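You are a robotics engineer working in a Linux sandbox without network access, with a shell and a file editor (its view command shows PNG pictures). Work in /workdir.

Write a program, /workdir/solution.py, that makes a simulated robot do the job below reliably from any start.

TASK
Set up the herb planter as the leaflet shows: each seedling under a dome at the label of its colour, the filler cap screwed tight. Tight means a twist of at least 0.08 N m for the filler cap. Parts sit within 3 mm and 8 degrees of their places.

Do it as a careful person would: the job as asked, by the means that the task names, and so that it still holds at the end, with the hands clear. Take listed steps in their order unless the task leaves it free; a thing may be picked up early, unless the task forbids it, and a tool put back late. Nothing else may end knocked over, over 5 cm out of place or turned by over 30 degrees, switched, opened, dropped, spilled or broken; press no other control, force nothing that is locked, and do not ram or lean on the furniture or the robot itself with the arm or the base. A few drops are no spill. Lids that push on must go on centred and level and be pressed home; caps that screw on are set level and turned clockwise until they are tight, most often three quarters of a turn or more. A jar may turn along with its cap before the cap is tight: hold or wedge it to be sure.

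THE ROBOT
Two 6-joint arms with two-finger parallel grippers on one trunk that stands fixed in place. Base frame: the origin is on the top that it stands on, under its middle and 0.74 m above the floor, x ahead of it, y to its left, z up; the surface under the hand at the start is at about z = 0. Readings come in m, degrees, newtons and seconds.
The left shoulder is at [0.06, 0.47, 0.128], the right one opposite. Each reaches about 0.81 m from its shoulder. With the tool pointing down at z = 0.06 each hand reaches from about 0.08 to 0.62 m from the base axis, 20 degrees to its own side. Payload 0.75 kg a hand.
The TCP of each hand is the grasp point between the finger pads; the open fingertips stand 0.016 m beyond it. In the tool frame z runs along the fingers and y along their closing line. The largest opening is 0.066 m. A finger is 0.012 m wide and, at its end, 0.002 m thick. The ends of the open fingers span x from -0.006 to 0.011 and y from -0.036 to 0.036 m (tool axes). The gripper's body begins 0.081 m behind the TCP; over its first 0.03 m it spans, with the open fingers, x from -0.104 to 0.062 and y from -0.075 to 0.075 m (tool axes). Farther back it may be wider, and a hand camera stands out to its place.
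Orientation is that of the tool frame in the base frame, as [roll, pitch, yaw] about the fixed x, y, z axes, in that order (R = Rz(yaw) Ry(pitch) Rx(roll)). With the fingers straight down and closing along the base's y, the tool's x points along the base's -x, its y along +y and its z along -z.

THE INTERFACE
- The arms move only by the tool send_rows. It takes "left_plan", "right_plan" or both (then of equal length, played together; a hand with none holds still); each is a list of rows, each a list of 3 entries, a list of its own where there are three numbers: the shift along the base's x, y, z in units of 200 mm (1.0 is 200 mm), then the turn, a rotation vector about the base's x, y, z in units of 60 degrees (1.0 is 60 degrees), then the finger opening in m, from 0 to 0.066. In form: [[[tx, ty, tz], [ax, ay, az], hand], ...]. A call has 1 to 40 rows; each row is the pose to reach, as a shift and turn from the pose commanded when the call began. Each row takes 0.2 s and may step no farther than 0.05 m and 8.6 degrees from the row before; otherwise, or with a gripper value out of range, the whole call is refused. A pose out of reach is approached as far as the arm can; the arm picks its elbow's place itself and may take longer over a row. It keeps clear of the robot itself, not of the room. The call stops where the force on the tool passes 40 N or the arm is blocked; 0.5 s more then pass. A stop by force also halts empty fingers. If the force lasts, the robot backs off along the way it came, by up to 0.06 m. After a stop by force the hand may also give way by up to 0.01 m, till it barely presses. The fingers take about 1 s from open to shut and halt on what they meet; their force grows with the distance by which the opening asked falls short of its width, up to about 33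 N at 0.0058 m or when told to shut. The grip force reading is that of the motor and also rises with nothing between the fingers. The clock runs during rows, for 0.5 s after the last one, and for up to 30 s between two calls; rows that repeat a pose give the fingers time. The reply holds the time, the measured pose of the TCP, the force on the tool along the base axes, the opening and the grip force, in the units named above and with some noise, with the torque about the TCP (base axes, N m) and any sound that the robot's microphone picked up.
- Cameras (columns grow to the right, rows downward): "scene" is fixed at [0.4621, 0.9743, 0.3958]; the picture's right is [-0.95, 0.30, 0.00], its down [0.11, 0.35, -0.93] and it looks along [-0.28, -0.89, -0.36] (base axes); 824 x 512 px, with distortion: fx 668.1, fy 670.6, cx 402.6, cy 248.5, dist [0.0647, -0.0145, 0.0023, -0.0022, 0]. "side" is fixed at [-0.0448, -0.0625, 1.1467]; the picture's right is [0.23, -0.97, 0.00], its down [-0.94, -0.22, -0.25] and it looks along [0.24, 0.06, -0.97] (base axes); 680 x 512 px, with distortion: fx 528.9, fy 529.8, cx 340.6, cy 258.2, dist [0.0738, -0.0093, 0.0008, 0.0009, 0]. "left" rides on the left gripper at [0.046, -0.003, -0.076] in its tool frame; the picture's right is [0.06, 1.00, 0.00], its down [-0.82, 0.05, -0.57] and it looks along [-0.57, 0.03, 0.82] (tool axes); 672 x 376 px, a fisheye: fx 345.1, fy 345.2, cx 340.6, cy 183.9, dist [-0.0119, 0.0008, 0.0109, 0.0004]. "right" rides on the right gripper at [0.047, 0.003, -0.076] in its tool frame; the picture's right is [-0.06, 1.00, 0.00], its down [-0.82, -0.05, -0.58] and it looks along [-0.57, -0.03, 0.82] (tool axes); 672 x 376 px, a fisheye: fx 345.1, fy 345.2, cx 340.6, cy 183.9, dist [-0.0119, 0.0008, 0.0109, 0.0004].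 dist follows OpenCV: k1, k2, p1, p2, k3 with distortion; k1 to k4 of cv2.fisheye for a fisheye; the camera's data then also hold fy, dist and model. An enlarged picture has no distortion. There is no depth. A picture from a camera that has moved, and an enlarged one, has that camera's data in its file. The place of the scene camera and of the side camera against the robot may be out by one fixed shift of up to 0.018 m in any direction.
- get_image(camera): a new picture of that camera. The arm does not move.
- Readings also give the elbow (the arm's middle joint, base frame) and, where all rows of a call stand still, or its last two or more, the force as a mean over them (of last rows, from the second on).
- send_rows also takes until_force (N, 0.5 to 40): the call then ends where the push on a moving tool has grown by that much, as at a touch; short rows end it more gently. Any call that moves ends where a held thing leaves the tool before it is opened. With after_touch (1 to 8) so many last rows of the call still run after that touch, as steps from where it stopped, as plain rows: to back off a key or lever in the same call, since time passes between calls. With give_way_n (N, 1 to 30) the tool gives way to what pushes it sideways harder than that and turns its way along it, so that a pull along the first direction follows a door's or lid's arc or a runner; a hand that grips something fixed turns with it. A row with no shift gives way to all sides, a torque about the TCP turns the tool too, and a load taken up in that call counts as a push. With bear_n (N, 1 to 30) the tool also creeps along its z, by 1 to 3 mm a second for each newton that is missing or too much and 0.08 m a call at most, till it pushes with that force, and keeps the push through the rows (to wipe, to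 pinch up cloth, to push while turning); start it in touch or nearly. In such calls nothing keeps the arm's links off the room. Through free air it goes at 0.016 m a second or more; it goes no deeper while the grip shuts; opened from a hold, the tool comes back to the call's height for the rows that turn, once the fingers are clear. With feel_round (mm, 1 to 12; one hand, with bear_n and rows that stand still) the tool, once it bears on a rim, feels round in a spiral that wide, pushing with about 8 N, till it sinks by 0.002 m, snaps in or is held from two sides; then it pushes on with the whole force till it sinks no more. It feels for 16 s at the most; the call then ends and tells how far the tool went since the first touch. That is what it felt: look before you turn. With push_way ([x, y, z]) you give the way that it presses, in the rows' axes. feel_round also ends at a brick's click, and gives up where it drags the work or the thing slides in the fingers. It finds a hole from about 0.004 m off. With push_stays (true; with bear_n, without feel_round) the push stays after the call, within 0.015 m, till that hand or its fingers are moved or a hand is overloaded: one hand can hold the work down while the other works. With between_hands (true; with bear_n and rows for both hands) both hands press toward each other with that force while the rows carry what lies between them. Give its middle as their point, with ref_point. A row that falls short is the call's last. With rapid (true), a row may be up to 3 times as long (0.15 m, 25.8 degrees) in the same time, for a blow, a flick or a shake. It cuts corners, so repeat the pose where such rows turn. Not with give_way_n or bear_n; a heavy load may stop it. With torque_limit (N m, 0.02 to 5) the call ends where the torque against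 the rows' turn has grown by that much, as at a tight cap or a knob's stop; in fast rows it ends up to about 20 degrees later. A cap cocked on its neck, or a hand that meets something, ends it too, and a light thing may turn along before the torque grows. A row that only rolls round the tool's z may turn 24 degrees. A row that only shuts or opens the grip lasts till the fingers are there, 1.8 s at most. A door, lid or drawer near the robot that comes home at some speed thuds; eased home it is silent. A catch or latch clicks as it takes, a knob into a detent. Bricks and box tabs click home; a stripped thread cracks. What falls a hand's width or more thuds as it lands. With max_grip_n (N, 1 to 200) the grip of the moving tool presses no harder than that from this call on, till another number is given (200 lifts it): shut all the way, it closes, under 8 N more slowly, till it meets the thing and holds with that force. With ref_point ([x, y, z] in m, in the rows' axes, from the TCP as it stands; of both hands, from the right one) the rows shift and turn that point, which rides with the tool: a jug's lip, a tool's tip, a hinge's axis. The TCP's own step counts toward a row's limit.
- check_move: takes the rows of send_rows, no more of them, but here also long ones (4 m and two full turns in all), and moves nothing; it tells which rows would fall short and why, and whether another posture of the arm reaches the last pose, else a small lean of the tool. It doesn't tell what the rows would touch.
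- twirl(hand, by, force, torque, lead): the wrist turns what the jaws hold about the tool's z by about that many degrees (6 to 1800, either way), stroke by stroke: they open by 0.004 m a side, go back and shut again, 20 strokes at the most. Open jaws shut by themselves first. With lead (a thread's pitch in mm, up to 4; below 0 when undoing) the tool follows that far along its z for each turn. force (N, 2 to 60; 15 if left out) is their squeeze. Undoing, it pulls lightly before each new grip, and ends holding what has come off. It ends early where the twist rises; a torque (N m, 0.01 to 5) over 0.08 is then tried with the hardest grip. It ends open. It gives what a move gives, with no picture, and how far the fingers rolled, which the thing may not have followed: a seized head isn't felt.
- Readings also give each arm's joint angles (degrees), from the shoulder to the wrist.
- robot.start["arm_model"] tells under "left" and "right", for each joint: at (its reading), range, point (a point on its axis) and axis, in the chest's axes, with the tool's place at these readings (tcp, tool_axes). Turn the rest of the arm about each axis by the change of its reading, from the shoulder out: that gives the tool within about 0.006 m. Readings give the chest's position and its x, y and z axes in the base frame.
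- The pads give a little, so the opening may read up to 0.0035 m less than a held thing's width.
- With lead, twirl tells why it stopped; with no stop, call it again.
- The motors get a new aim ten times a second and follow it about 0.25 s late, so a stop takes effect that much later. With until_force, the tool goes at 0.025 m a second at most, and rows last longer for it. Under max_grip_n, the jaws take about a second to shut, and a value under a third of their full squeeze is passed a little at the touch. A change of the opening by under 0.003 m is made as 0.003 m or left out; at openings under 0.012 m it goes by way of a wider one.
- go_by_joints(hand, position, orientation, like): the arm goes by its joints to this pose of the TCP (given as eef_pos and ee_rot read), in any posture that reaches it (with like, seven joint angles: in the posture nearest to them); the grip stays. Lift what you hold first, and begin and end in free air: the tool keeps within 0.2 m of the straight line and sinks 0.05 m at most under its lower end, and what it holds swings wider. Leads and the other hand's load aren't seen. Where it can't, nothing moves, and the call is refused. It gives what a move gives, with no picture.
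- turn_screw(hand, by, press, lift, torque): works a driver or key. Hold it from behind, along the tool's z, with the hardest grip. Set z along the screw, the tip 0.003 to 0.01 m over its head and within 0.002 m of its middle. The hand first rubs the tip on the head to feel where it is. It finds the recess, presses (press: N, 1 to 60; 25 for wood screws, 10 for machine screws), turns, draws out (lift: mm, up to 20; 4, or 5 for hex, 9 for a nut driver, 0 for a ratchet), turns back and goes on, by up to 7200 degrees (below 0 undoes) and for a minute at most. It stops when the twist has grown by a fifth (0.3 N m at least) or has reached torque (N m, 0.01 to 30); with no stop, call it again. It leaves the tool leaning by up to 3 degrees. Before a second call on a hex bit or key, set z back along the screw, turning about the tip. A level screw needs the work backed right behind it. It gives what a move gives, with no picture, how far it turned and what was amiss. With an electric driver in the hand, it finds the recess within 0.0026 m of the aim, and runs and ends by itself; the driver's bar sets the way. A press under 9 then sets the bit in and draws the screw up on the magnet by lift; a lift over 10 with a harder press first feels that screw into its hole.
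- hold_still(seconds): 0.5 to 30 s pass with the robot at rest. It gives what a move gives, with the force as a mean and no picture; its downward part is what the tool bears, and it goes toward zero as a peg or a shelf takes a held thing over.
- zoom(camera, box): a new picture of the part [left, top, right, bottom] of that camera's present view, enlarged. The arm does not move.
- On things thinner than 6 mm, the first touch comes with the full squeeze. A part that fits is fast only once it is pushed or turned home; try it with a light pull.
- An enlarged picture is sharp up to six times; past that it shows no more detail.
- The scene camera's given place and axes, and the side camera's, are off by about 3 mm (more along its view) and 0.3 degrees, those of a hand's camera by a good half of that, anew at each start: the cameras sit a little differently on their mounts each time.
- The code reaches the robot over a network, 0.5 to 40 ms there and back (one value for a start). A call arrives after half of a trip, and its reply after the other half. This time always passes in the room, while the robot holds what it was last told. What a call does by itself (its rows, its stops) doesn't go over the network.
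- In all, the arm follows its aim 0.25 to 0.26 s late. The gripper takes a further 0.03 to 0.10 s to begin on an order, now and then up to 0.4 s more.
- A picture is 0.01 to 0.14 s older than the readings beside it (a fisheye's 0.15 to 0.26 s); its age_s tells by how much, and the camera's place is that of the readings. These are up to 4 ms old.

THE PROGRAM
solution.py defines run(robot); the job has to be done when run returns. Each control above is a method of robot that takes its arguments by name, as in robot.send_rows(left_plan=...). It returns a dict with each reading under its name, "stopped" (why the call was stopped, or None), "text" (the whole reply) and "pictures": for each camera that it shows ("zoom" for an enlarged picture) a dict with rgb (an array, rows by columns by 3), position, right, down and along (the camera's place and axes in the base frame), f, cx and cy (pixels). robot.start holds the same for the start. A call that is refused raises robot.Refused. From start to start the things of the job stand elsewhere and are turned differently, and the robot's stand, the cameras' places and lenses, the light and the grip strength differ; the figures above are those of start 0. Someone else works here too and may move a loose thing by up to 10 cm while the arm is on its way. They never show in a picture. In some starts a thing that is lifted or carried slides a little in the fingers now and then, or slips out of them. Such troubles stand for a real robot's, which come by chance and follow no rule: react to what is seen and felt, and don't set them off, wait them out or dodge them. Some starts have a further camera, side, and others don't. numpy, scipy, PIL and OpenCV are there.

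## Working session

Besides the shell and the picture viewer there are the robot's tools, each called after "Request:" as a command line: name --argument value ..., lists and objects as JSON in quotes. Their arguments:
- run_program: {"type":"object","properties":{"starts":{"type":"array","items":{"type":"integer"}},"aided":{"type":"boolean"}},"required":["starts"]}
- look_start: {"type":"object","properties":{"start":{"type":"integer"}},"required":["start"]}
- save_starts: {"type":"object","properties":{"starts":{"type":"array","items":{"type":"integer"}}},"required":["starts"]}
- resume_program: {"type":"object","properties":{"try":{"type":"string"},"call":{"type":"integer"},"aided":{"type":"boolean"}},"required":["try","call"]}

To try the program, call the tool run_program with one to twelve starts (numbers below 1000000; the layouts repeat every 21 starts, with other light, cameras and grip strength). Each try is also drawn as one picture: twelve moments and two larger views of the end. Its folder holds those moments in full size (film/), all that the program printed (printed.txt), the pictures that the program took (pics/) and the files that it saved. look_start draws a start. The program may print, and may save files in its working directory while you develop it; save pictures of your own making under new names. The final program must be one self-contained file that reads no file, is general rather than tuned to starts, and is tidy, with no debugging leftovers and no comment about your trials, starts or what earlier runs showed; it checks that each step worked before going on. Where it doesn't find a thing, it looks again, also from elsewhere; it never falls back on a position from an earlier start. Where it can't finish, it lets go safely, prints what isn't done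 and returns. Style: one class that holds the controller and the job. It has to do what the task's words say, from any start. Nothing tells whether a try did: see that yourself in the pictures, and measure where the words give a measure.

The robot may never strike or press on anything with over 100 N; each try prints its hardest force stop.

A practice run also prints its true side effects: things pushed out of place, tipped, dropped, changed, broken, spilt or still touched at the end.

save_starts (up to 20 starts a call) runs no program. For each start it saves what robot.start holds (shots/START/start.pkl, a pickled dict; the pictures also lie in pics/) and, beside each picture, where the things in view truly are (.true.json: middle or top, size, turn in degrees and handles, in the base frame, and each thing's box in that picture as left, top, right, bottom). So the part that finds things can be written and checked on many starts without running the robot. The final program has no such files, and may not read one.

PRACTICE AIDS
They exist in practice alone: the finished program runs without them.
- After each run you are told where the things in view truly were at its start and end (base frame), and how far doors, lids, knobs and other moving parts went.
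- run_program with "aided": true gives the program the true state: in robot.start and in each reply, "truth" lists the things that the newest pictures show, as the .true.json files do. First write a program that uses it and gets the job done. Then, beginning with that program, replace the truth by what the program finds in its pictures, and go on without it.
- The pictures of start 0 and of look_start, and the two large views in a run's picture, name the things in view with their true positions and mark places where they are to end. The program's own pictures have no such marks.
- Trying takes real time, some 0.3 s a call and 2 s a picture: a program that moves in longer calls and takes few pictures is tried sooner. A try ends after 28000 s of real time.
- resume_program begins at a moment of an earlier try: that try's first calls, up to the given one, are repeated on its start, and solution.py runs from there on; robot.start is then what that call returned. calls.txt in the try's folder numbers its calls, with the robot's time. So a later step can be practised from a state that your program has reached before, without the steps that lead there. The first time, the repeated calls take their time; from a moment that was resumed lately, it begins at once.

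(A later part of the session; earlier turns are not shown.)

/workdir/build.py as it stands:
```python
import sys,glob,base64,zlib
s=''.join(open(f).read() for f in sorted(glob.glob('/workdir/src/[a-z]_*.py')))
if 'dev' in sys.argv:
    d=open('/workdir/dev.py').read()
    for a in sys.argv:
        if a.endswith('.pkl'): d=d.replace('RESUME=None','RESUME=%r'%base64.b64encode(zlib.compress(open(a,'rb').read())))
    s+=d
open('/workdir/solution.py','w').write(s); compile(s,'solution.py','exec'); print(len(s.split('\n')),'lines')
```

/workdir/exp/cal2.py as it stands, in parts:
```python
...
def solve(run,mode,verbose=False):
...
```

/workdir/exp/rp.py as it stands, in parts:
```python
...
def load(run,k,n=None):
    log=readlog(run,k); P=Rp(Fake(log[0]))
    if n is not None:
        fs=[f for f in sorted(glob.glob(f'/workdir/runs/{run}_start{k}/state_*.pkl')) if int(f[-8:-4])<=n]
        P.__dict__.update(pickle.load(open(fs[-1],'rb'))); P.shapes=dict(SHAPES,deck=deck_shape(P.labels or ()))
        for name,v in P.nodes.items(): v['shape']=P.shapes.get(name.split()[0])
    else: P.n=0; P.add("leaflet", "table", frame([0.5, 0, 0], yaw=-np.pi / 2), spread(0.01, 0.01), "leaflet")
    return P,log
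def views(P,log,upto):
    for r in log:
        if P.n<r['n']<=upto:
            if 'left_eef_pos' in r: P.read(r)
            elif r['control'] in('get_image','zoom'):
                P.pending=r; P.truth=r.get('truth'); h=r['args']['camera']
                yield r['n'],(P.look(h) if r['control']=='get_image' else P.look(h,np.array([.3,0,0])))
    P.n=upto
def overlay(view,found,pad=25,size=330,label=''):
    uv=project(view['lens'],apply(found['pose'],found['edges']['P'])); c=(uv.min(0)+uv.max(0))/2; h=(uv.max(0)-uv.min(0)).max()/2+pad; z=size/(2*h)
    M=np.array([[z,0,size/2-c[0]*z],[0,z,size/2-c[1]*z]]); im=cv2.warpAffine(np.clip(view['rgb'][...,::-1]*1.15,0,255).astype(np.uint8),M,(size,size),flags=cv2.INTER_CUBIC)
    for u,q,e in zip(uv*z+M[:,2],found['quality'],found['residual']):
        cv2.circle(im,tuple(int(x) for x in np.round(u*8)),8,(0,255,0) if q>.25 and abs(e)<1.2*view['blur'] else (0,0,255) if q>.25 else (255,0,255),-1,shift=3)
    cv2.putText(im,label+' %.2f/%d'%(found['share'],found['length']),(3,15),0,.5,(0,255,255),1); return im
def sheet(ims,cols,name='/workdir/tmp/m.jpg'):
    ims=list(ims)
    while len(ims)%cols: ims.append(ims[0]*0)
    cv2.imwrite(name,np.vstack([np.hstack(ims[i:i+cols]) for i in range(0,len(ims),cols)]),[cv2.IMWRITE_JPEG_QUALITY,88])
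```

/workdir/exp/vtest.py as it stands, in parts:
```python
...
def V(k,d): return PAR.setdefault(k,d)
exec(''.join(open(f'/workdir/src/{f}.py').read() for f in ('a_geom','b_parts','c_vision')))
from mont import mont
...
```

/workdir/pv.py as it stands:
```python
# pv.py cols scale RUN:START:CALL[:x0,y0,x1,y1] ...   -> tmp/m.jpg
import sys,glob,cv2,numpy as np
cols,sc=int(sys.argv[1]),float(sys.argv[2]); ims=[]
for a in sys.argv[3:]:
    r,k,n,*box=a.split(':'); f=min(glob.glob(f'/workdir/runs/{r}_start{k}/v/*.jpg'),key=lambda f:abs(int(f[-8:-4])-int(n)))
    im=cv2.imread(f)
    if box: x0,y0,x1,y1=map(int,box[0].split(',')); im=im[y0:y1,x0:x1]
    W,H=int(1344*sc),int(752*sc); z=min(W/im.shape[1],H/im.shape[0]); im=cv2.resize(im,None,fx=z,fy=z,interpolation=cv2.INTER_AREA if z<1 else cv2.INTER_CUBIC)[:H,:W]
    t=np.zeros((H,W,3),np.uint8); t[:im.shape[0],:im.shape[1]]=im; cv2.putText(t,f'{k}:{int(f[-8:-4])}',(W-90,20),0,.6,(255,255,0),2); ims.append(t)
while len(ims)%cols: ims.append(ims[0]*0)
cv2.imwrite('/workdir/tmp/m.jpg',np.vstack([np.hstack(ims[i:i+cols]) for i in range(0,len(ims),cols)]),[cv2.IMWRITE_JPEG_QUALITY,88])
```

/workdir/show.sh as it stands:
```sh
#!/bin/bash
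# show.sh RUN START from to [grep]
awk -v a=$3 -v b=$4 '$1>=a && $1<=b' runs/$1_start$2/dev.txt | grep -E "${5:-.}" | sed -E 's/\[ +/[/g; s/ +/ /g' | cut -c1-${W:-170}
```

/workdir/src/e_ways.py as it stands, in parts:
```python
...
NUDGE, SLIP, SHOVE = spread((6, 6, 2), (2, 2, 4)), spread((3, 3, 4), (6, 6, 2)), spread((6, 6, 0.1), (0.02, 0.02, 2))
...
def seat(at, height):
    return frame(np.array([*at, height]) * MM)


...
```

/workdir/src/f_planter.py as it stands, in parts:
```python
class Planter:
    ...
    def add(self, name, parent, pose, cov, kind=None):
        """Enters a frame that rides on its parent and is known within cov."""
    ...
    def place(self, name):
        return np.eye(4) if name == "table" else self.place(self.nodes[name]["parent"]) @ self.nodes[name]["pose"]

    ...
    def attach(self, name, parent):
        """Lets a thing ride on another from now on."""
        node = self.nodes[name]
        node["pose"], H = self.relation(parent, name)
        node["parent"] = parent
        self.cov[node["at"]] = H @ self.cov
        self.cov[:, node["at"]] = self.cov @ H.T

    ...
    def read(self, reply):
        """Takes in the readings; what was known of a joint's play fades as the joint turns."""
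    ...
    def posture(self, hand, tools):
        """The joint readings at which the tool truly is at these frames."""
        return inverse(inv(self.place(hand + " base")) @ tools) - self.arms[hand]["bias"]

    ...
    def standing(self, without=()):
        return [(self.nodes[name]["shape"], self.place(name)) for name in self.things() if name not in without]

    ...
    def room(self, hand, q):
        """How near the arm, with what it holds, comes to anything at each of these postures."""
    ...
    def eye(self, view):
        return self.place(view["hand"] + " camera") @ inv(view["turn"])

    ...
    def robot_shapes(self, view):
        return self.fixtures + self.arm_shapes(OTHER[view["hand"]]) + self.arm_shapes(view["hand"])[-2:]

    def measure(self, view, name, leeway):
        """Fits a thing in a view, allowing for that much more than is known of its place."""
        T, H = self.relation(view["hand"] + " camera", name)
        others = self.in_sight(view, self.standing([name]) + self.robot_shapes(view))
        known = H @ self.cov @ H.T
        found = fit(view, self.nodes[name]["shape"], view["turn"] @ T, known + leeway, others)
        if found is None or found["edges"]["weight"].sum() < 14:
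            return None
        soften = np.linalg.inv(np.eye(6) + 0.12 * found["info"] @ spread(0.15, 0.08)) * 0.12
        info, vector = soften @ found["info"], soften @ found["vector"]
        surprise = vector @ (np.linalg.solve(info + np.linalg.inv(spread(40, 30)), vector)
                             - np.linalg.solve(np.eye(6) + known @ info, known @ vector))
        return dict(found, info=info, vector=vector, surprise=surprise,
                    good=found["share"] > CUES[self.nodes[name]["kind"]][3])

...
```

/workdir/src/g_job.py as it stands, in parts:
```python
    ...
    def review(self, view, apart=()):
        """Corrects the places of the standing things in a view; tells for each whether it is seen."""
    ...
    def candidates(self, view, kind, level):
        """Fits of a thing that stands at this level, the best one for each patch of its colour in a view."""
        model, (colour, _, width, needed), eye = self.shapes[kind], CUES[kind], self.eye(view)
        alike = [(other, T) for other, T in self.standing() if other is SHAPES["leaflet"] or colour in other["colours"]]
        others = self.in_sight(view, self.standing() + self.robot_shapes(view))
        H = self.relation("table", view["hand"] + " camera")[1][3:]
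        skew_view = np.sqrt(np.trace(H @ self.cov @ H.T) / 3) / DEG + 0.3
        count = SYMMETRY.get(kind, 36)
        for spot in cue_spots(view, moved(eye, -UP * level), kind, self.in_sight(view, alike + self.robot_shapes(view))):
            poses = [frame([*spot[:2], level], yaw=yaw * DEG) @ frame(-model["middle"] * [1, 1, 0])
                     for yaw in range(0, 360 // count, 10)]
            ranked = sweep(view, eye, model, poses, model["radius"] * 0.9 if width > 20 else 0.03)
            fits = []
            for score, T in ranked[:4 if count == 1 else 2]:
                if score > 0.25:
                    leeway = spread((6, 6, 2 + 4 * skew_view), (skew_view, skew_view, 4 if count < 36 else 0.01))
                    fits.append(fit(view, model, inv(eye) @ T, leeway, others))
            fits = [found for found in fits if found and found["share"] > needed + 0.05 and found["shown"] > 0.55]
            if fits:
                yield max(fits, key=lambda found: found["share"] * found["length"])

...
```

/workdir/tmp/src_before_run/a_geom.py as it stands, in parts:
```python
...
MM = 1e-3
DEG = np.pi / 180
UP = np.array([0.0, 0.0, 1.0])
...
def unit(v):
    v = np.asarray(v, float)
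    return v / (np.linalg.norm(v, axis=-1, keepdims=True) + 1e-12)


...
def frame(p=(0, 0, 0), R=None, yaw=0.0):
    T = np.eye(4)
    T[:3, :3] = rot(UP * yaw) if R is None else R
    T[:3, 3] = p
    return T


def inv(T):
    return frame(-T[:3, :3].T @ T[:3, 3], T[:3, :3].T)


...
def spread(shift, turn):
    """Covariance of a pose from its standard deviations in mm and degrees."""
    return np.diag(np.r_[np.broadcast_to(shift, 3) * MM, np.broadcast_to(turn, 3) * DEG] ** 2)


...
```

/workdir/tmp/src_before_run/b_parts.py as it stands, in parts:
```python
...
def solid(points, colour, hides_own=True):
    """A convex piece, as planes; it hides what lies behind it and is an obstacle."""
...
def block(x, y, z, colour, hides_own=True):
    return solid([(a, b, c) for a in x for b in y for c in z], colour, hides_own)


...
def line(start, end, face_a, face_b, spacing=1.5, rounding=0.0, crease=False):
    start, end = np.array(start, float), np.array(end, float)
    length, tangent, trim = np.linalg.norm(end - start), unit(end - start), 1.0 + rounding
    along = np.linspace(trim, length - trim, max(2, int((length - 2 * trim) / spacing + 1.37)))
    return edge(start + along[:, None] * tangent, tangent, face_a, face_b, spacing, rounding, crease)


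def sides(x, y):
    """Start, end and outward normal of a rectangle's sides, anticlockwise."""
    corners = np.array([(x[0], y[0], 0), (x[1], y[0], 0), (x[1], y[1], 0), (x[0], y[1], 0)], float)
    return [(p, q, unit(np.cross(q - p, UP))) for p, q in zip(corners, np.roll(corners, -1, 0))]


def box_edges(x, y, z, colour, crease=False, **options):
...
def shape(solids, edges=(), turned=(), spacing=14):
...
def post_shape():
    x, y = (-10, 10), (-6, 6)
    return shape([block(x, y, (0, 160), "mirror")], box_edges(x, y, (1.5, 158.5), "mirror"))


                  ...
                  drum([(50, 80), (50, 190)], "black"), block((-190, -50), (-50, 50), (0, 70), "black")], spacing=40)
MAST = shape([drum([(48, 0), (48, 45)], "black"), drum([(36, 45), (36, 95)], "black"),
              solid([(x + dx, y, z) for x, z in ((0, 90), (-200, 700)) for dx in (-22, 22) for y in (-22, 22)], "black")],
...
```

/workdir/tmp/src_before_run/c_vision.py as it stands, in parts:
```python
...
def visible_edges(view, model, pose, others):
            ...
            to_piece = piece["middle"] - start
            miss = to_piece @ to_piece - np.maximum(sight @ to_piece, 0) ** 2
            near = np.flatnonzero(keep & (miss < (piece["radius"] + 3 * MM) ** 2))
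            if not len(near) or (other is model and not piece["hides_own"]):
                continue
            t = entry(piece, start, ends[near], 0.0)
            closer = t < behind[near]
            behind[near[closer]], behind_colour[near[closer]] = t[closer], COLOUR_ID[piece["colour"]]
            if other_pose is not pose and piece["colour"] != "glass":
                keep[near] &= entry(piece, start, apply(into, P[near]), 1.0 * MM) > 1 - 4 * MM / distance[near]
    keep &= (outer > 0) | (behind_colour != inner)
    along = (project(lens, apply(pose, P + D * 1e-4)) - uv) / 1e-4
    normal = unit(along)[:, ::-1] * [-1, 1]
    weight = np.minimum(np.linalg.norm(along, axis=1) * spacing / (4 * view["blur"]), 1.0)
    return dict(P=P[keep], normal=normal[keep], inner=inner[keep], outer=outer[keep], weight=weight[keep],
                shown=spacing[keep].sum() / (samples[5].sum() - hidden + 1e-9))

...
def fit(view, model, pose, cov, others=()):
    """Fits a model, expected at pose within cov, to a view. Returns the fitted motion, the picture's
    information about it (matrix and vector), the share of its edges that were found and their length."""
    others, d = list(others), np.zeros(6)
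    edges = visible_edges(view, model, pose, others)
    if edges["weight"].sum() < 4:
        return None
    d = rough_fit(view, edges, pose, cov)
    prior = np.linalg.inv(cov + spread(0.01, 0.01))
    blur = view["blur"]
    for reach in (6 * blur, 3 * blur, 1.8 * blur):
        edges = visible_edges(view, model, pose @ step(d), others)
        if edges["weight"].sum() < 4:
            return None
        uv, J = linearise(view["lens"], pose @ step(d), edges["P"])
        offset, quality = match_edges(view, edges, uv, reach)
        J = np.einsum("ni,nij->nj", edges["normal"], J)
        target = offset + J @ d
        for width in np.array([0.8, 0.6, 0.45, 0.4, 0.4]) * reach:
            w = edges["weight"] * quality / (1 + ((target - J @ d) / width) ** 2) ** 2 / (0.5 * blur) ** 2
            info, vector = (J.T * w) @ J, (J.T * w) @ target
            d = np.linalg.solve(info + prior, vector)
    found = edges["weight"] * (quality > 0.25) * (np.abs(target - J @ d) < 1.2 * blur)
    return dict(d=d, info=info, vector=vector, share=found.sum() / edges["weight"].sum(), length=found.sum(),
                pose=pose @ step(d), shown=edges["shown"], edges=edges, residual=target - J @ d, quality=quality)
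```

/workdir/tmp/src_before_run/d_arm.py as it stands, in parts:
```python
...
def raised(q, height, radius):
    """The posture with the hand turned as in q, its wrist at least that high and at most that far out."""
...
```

```bash
cd /workdir && python3 pv.py 3 0.4 011:13:491 011:13:493 011:13:494 011:3:518 011:3:626 011:3:627 011:13:336 011:7:306 011:3:305; W=150 ./show.sh 011 13 444 530 " (hood|post)  *(True|False)|lower|TROUBLE|DONE|PLAN|touch" | cut -d' ' -f2,5- | head -50
```

```text
444 post True sh 0.88 len 55 shown 0.82 chi 8.5 d [6.70 -1.59 -4.70] [-0.66 -3.74 -0.65] err [-0.11 -2.72 -3.91] tilt 0.6/0 yaw -1.3
444 DONE post [-0.33 -0.30 -2.60] [-0.27 -0.48 -0.53] {'name': 'lamp post', 'centre': [0.322, -0.093, 0.159], 'size': [0.02, 0.012, 0.16], 
444 PLAN hood left lean 0 cost 1.7 [0.14 -0.00]
447 hood True sh 1.00 len 178 shown 0.54 chi 18.1 d [0.53 -2.38 0.43] [0.07 0.14 0.74] err [4.64 -4.87 0.19] tilt 0.1/0 yaw -0.8
449 hood True sh 1.00 len 173 shown 0.47 chi 4.6 d [-0.15 -0.32 -0.21] [0.28 0.07 0.14] err [4.75 -5.01 0.16] tilt 0.1/0 yaw -0.8
450 steer left touch miss [-1.11 0.36 -3.65] rot [0.16 0.36 -0.14] z 32.7 lag [0.10 -1.31 0.15 -0.15 -0.47 -0.15]
450 TROUBLE RuntimeError: the fingers met something at the hood
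451 steer left touch miss [-1.04 0.39 0.85] rot [-0.05 0.10 -0.16] z 76.3 lag [0.01 -2.17 -0.30 0.07 0.15 -0.02]
451 PLAN hood left lean 0 cost 1.7 [0.14 -0.00]
453 hood True sh 1.00 len 177 shown 0.55 chi 4.4 d [0.13 -0.10 -0.78] [0.22 -0.11 0.10] err [4.95 -5.11 0.12] tilt 0.0/0 yaw -0.8
455 hood True sh 1.00 len 170 shown 0.47 chi 1.8 d [0.16 -0.13 0.55] [0.20 -0.08 0.06] err [4.87 -5.14 0.12] tilt 0.0/0 yaw -0.7
456 steer left touch miss [-1.36 0.24 -0.65] rot [-0.09 0.13 -0.08] z 32.6 lag [-0.03 -1.58 0.27 0.17 -0.31 -0.24]
457 steer left touch miss [-0.45 0.94 0.74] rot [-0.09 0.02 -0.07] z 32.6 lag [-0.07 -2.05 0.03 0.20 -0.12 -0.16]
462 hood True sh 0.89 len 106 shown 0.29 chi 1.8 d [-0.62 0.56 0.35] [0.12 -0.26 0.04] err [1.56 -2.06 -0.69] tilt 0.1/0 yaw -1.1
464 hood True sh 0.91 len 108 shown 0.29 chi 1.2 d [0.22 0.04 0.18] [0.06 -0.15 0.04] err [2.17 -1.75 -0.58] tilt 0.2/0 yaw -0.9
469 steer left touch miss [0.44 0.51 -2.66] rot [0.19 0.22 -0.09] z 29.8 lag [0.03 -1.01 -0.19 -0.04 -0.25 0.26]
469 lower hood -0.0030 -0.0004
473 hood True sh 0.99 len 174 shown 0.54 chi 0.8 d [-0.69 0.27 -0.23] [0.16 0.05 0.03] err [1.81 -2.53 -0.08] tilt 0.1/0 yaw -1.1
473 PLAN hood right lean 0 cost 0.1 None
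478 hood True sh 0.75 len 134 shown 0.54 chi 4.0 d [0.48 -0.61 -1.17] [-0.09 -0.10 0.03] err [1.77 -2.63 -0.15] tilt 0.1/0 yaw -1.1
480 hood True sh 0.70 len 121 shown 0.47 chi 6.2 d [0.10 0.39 1.07] [0.16 -0.03 -0.09] err [1.81 -2.59 -0.05] tilt 0.0/0 yaw -1.1
481 steer right touch miss [-1.11 0.73 -1.30] rot [0.10 0.08 -0.19] z 32.5 lag [0.08 -1.04 -0.34 -0.13 -0.14 -0.10]
482 steer right touch miss [-1.23 0.64 -1.39] rot [-0.10 0.07 -0.10] z 32.5 lag [0.22 -1.04 -0.66 -0.03 -0.14 0.14]
483 steer right touch miss [-0.23 -0.08 -1.08] rot [0.19 0.28 -0.29] z 32.5 lag [0.23 -1.07 -0.68 -0.16 0.22 -0.05]
484 steer right touch miss [-0.03 0.92 -1.11] rot [0.10 -0.02 -0.09] z 32.5 lag [0.16 -1.06 -0.69 -0.23 0.06 -0.14]
489 post True sh 0.91 len 17 shown 0.63 chi 0.9 d [0.49 0.10 0.52] [0.15 0.20 -0.09] err [-0.02 -3.35 -3.53] tilt 0.6/0 yaw -1.4
489 hood True sh 0.96 len 119 shown 0.29 chi 1.8 d [-0.47 -0.35 0.56] [0.47 0.13 -0.15] err [-0.03 -4.34 -0.23] tilt 0.5/0 yaw -0.5
491 post True sh 0.88 len 16 shown 0.58 chi 0.9 d [0.60 0.07 0.39] [0.12 0.14 -0.10] err [-0.09 -3.56 -3.35] tilt 0.5/0 yaw -1.5
491 hood True sh 0.90 len 110 shown 0.29 chi 0.4 d [-0.08 -0.09 0.09] [0.11 0.15 -0.01] err [-0.09 -3.80 0.28] tilt 0.6/1 yaw -0.5
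493 post True sh 0.92 len 27 shown 0.31 chi 0.3 d [0.33 -0.09 0.64] [-0.13 0.03 0.09] err [-0.06 -3.61 -3.15] tilt 0.5/0 yaw -1.5
493 hood False sh 0.59 len 48 shown 0.68 chi 1.9 d [0.24 0.61 0.71] [-0.04 -0.16 0.00] err [-0.44 -3.67 0.71] tilt 0.5/1 yaw -0.5
494 post True sh 0.99 len 68 shown 0.28 chi 2.0 d [-0.36 0.83 0.30] [0.26 0.32 0.42] err [0.02 -3.63 -2.89] tilt 0.3/0 yaw -1.2
494 hood False sh 0.50 len 80 shown 0.55 chi 1.8 d [0.17 0.60 -0.20] [0.21 -0.36 -0.10] err [-0.45 -3.69 0.72] tilt 0.5/1 yaw -0.5
499 steer right touch miss [-0.03 1.00 -1.35] rot [-0.12 0.02 -0.14] z 264.4 lag [0.14 -1.68 -0.32 0.01 -0.15 0.08]
499 lower hood 0.0210 0.0223
500 steer right touch miss [-0.76 0.30 0.16] rot [-0.11 0.03 0.05] z 256.4 lag [0.17 -1.83 -0.36 0.14 0.05 -0.03]
500 lower hood 0.0130 0.0128
501 steer right touch miss [-0.79 -0.00 0.67] rot [-0.11 0.03 0.04] z 248.4 lag [0.15 -1.88 -0.40 0.14 0.12 0.26]
501 lower hood 0.0050 0.0043
502 steer right touch miss [0.51 1.56 -7.35] rot [-0.42 0.82 0.03] z 240.4 lag [0.19 -1.01 -0.18 -0.01 -0.11 0.25]
502 lower hood -0.0030 0.0043
503 steer right touch miss [0.32 1.10 -4.21] rot [-0.24 0.51 -0.31] z 285.4 lag [0.17 -1.03 -0.41 -0.14 0.11 -0.13]
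503 TROUBLE RuntimeError: the hood does not go home
507 hood True sh 0.90 len 111 shown 0.29 chi 1.6 d [-0.11 -0.38 0.09] [0.24 -0.14 0.15] err [0.68 -2.21 -0.32] tilt 0.6/1 yaw -1.0
509 hood True sh 0.96 len 118 shown 0.29 chi 5.3 d [0.00 0.44 -0.04] [-0.27 -0.12 0.16] err [0.18 -2.10 -0.10] tilt 0.2/1 yaw -0.9
514 steer right touch miss [-0.38 -1.48 -3.73] rot [0.21 0.42 -0.10] z 30.2 lag [0.26 -0.72 0.02 -0.30 -0.16 0.26]
514 lower hood -0.0030 0.0007
518 hood True sh 0.73 len 132 shown 0.54 chi 0.8 d [0.86 0.66 -0.24] [0.13 0.04 -0.09] err [0.89 -1.81 -0.08] tilt 0.0/0 yaw -0.2
518 PLAN hood right lean 0 cost 0.1 None
520 hood True sh 0.76 len 136 shown 0.54 chi 5.4 d [0.59 0.28 -0.39] [-0.12 -0.19 0.04] err [0.92 -1.97 -0.10] tilt 0.1/0 yaw -0.2
```

View /workdir/tmp/m.jpg

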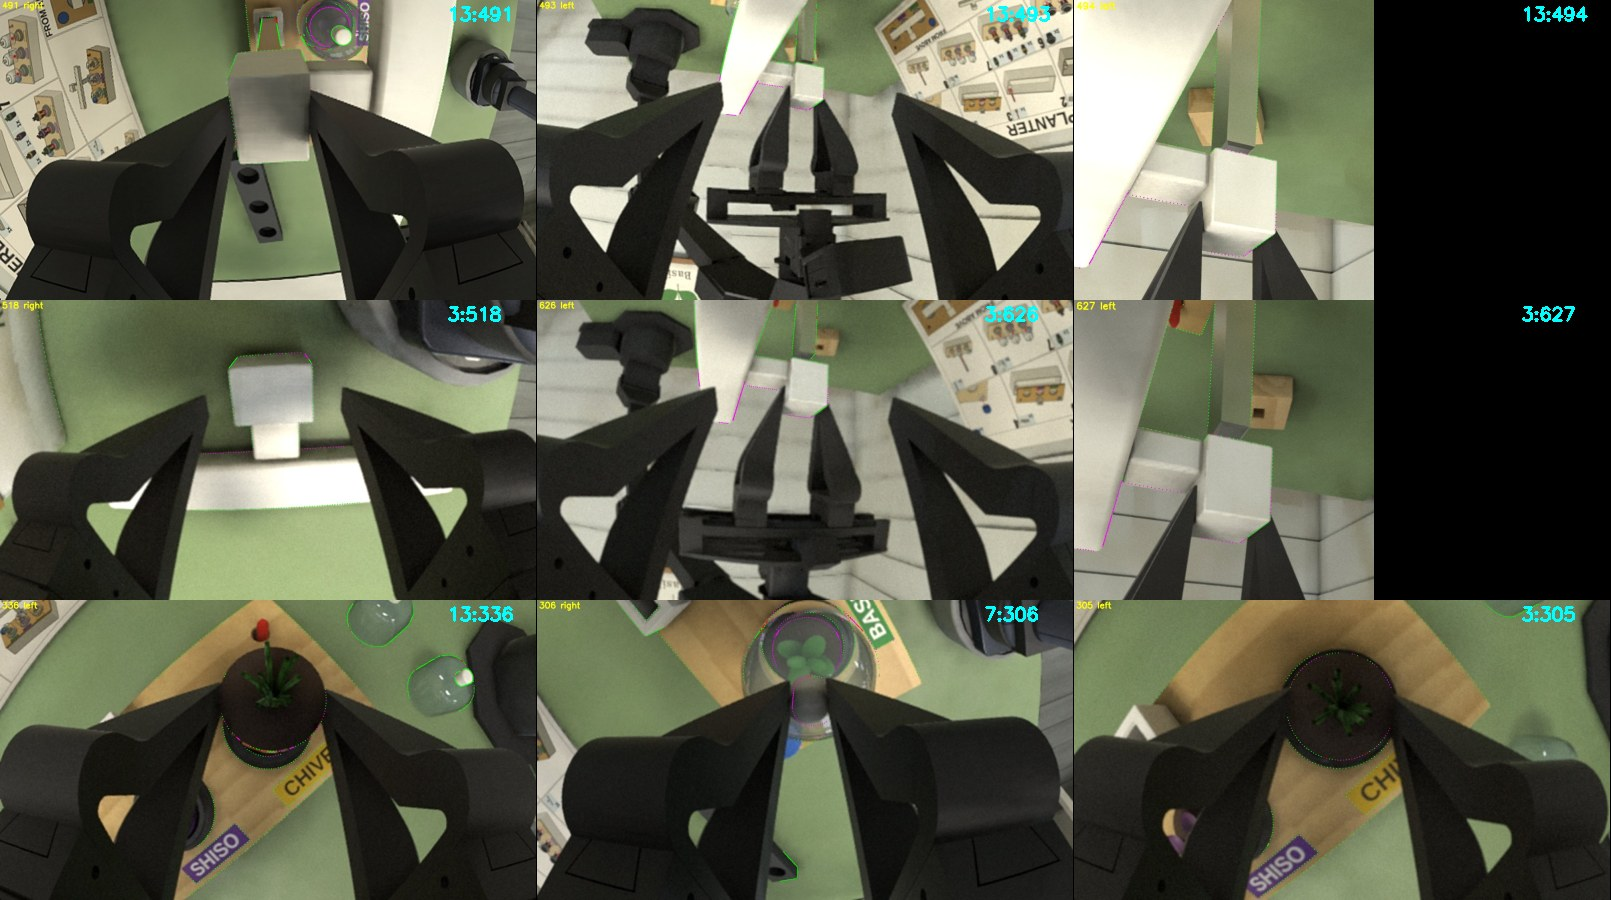

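```bash
cd /workdir && cat > exp/route3.py <<'E'
exec(open('/workdir/exp/rp.py').read())
P,log=load('011',3,481)
for n,v in views(P,log,521): pass
t=[t for t in P.truth if t['name']=='lamp hood'][0]; print(t)
T=frame([t['centre'][0],t['centre'][1],0.042],yaw=t['yaw']*DEG)@frame([0,.0295,0]); P.add('hood','table',T,spread(1,1),'hood'); P.attach('hood','right'); P.arms['right']['holds']='hood'
print(P.place('right')[:3,3],P.nodes['hood']['pose'][:3,3],P.arms['left']['q']/DEG,P.place('left')[:3,3])
goal=P.posture('right',P.place('post')@seat((0,0),134+42)@inv(P.nodes['hood']['pose'])); start=P.arms['right']['q']; print(start/DEG,goal/DEG)
for height,radius in ((None, 0), (0.25, 1), (0.32, 1), (0.39, 1), (0.32, 0.36), (0.45, 0.33), (0.45, 0.22)):
    c=[start,goal]
    if height: c[1:1]=raised(start,height,radius),raised(goal,height,radius)
    print(height,radius,[ (P.room('right',np.linspace(a,b,9))/MM).astype(int).tolist() for a,b in zip(c,c[1:])])
E
python3 exp/route3.py
```

```text
{'name': 'lamp hood', 'centre': [0.08, 0.087, 0.015], 'size': [0.23, 0.085, 0.03], 'yaw': 180.0, 'tilt': 0, 'foot_top_z': [0.0, 0.03]}
[0.08 0.06 0.08] [0.   0.   0.04] [ -6.88 -25.08 101.03  -2.74 103.    -9.6 ] [0.28 0.44 0.3 ]
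[87.85 46.62 46.25 -0.78 94.7  -4.38] [  59.96   28.8    36.32   -7.56  111.6  -123.17]
None 0 [[20, 24, 14, 32, 21, 27, 34, 7, 16]]
0.25 1 [[20, 16, 15, 19, 23, 26, 29, 33, 37], [37, 12, 17, 40, 40, 40, 35, 11, 15], [15, 16, 16, 16, 16, 16, 16, 16, 16]]
0.32 1 [[20, 14, 21, 27, 33, 35, 24, 12, 0], [0, 5, 28, 40, 40, 40, 40, 13, 15], [15, 16, 16, 16, 16, 16, 16, 16, 16]]
0.39 1 [[20, 18, 27, 35, 28, 12, -6, -5, 2], [2, 19, 40, 40, 40, 40, 40, 40, 40], [40, 40, 38, 35, 31, 27, 24, 20, 16]]
0.32 0.36 [[20, 16, 23, 15, -9, -19, -12, 16, 40], [40, 40, 40, 40, 40, 40, 40, 40, 40], [40, 40, 40, 28, 24, 23, 22, 19, 16]]
0.45 0.33 [[20, 21, 33, 24, 0, -6, 3, 13, 40], [40, 40, 40, 40, 40, 40, 40, 40, 40], [40, 40, 40, 40, 40, 40, 40, 30, 16]]
0.45 0.22 [[20, 23, 23, -11, -10, 17, 40, 40, 40], [40, 40, 40, 40, 40, 40, 40, 40, 40], [40, 40, 40, 40, 40, 40, 40, 37, 16]]
```

```bash
cd /workdir && cp -r src tmp/src_011 && python3 - <<'E'
def sub(p,a,b,n=1):
    s=open(p).read(); assert s.count(a)>=1,(p,a); assert n!=1 or s.count(a)==1,(p,a,s.count(a)); open(p,'w').write(s.replace(a,b))
B,C,D,E_,F,G=['src/%s.py'%n for n in('b_parts','c_vision','d_arm','e_ways','f_planter','g_job')]
# post model
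sub(B,'''    x, y = (-10, 10), (-6, 6)
    return shape([block(x, y, (0, 160), "mirror")], box_edges(x, y, (1.5, 158.5), "mirror"))
''','''    """A bright metal bar, chamfered at its ends; it shows the same either way up."""
    x, y, edges = (-10, 10), (-6, 6), []
    for (p, q, out), (r, s, _) in zip(sides(x, y), sides((-8.6, 8.6), (-4.6, 4.6))):
        flank, chamfer = (out, "mirror", 150), (out + UP, "mirror", 2)
        edges += [line(p + 158.6 * UP, q + 158.6 * UP, (out + UP, "mirror", 9), flank, 1.0, crease=True),
                  line(r + 160 * UP, s + 160 * UP, (UP, "mirror", 9), chamfer, 1.0, crease=True),
                  line(p + 1.4 * UP, q + 1.4 * UP, flank, (out - UP, "mirror", 9), 1.0, crease=True),
                  line(p + 1.4 * UP, p + 158.6 * UP, (np.cross(out, UP), "mirror", 50), (out, "mirror", 50), 2.0)]
    hull = [(a * k, b * m, z) for k in (1, -1) for m in (1, -1)
            for a, b, z in ((8.6, 4.6, 0), (10, 6, 1.4), (10, 6, 158.6), (8.6, 4.6, 160))]
    return shape([solid(hull, "mirror")], edges)
''')
sub(B,'''MAST = shape(''','''WALLS = shape([block((750, 800), (-800, 900), (0, 900), "white"), block((-300, 800), (-770, -720), (0, 900), "white")],
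              spacing=500)
MAST = shape(''')
# glass hides, worst direction
sub(C,'''if other_pose is not pose and piece["colour"] != "glass":''','''if other_pose is not pose:''')
sub(C,'''    return dict(d=d, info=info, vector=vector, share=found.sum() / edges["weight"].sum(), length=found.sum(),
''','''    ways = unit(J[:, :2])
    held, due = [(ways.T * w) @ ways + 2 * np.eye(2) for w in (found, edges["weight"])]
    share = min(found.sum() / edges["weight"].sum(), 2 * np.linalg.eigvals(np.linalg.solve(due, held)).real.min())
    return dict(d=d, info=info, vector=vector, share=share, length=found.sum(), pinned=np.linalg.eigvalsh(held)[0] - 2,
''')
sub(C,'''    information about it (matrix and vector), the share of its edges that were found and their length."""''',
'''    information about it (matrix and vector), the share of its edges that were found (less if those of one
    direction are not), their length, and the length of those that pin it in its weakest direction."""''')
sub(F,'''self.standing([name]) + self.robot_shapes(view))
        known =''','''self.standing([name]) + self.robot_shapes(view) + [(WALLS, np.eye(4))])
        known =''')
sub(G,'''            fits = [found for found in fits if found and found["share"] > needed + 0.05 and found["shown"] > 0.55]
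''','''            fits = [found for found in fits if found and found["share"] > needed + 0.05 and found["shown"] > 0.55
                    and found["pinned"] > 0.06 * found["length"]]
''')
E
cat > exp/postfit.py <<'E'
exec(open('/workdir/exp/rp.py').read())
ims=[]
for k,n0,ns in ((0,371,(374,376)),(3,423,(426,428)),(7,366,(369,371)),(13,416,(419,421)),(4,353,(356,358))):
    P,log=load('011',k,n0)
    for n,v in views(P,log,ns[-1]):
        P.review(v,['post']); 
        for lee in (spread(.4,.3),NUDGE):
            f=P.measure(v,'post',lee); print(k,n,'sh %.2f len %d pin %.0f chi %.1f'%(f['share'],f['length'],f['pinned'],f['surprise']),f['d'][:3]/MM,f['d'][3:]/DEG)
        ims.append(overlay(v,f,size=320,label='%d:%d'%(k,n)))
sheet(ims[:10],5)
E
python3 exp/postfit.py
```

```text
0 374 sh 0.93 len 66 pin 21 chi 2.0 [-0.09 -0.05  1.07] [ 0.01 -0.1  -0.21]
0 374 sh 0.83 len 58 pin 14 chi 0.9 [-0.85  0.17  1.56] [ 0.09  0.24 -0.08]
0 376 sh 1.00 len 84 pin 30 chi 1.8 [-0.01 -0.01  1.01] [-0.01 -0.07  0.01]
0 376 sh 1.00 len 85 pin 30 chi 2.2 [ 0.75 -0.23  1.4 ] [-0.09 -0.34  0.06]
3 426 sh 0.97 len 79 pin 22 chi 2.7 [-0.19  0.3   1.3 ] [ 0.23  0.11 -0.45]
3 426 sh 0.84 len 70 pin 10 chi 14.3 [2.51 0.65 1.97] [ 0.36 -1.34 -0.58]
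3 428 sh 0.95 len 93 pin 23 chi 3.0 [-0.25  0.17  1.36] [ 0.13  0.11 -0.22]
3 428 sh 0.96 len 94 pin 25 chi 4.5 [-1.18  0.25  1.98] [ 0.17  0.5  -0.23]
7 369 sh 0.96 len 92 pin 24 chi 2.6 [-0.23 -0.11  1.24] [-0.04  0.12  0.18]
7 369 sh 0.83 len 82 pin 11 chi 22.7 [3.18 0.31 2.45] [ 0.12 -1.58  0.12]
7 371 sh 0.98 len 108 pin 28 chi 3.9 [-0.32 -0.18  1.34] [-0.03  0.2  -0.07]
7 371 sh 0.98 len 108 pin 28 chi 4.5 [-1.33 -0.2   1.55] [-0.04  0.59 -0.07]
13 419 sh 0.96 len 92 pin 22 chi 4.4 [-0.35  0.36  1.26] [ 0.15  0.01 -0.56]
13 419 sh 0.32 len 46 pin 2 chi 84.1 [ 5.62  1.52 -4.39] [ 0.82 -0.32 -5.2 ]
13 421 sh 0.97 len 109 pin 26 chi 3.8 [-0.34  0.34  0.92] [ 0.13  0.   -0.69]
13 421 sh 0.97 len 109 pin 26 chi 4.5 [-1.47  0.52  1.23] [ 0.19  0.46 -0.8 ]
4 356 sh 0.97 len 93 pin 23 chi 2.9 [-0.13  0.39  1.28] [0.05 0.05 0.17]
4 356 sh 0.97 len 94 pin 23 chi 3.3 [-0.4   0.49  1.77] [0.09 0.21 0.09]
4 358 sh 0.97 len 108 pin 27 chi 3.4 [-0.47  0.22  1.16] [-0.06  0.17  0.26]
4 358 sh 0.77 len 93 pin 9 chi 7.5 [0.81 0.42 1.58] [ 0.01 -0.53  0.25]
```

```bash
cd /workdir && wc -l src/*.py dev.py build.py
```

```text
   136 src/a_geom.py
   266 src/b_parts.py
   221 src/c_vision.py
   133 src/d_arm.py
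   116 src/e_ways.py
   492 src/f_planter.py
   434 src/g_job.py
    98 dev.py
     8 build.py
  1904 total
```

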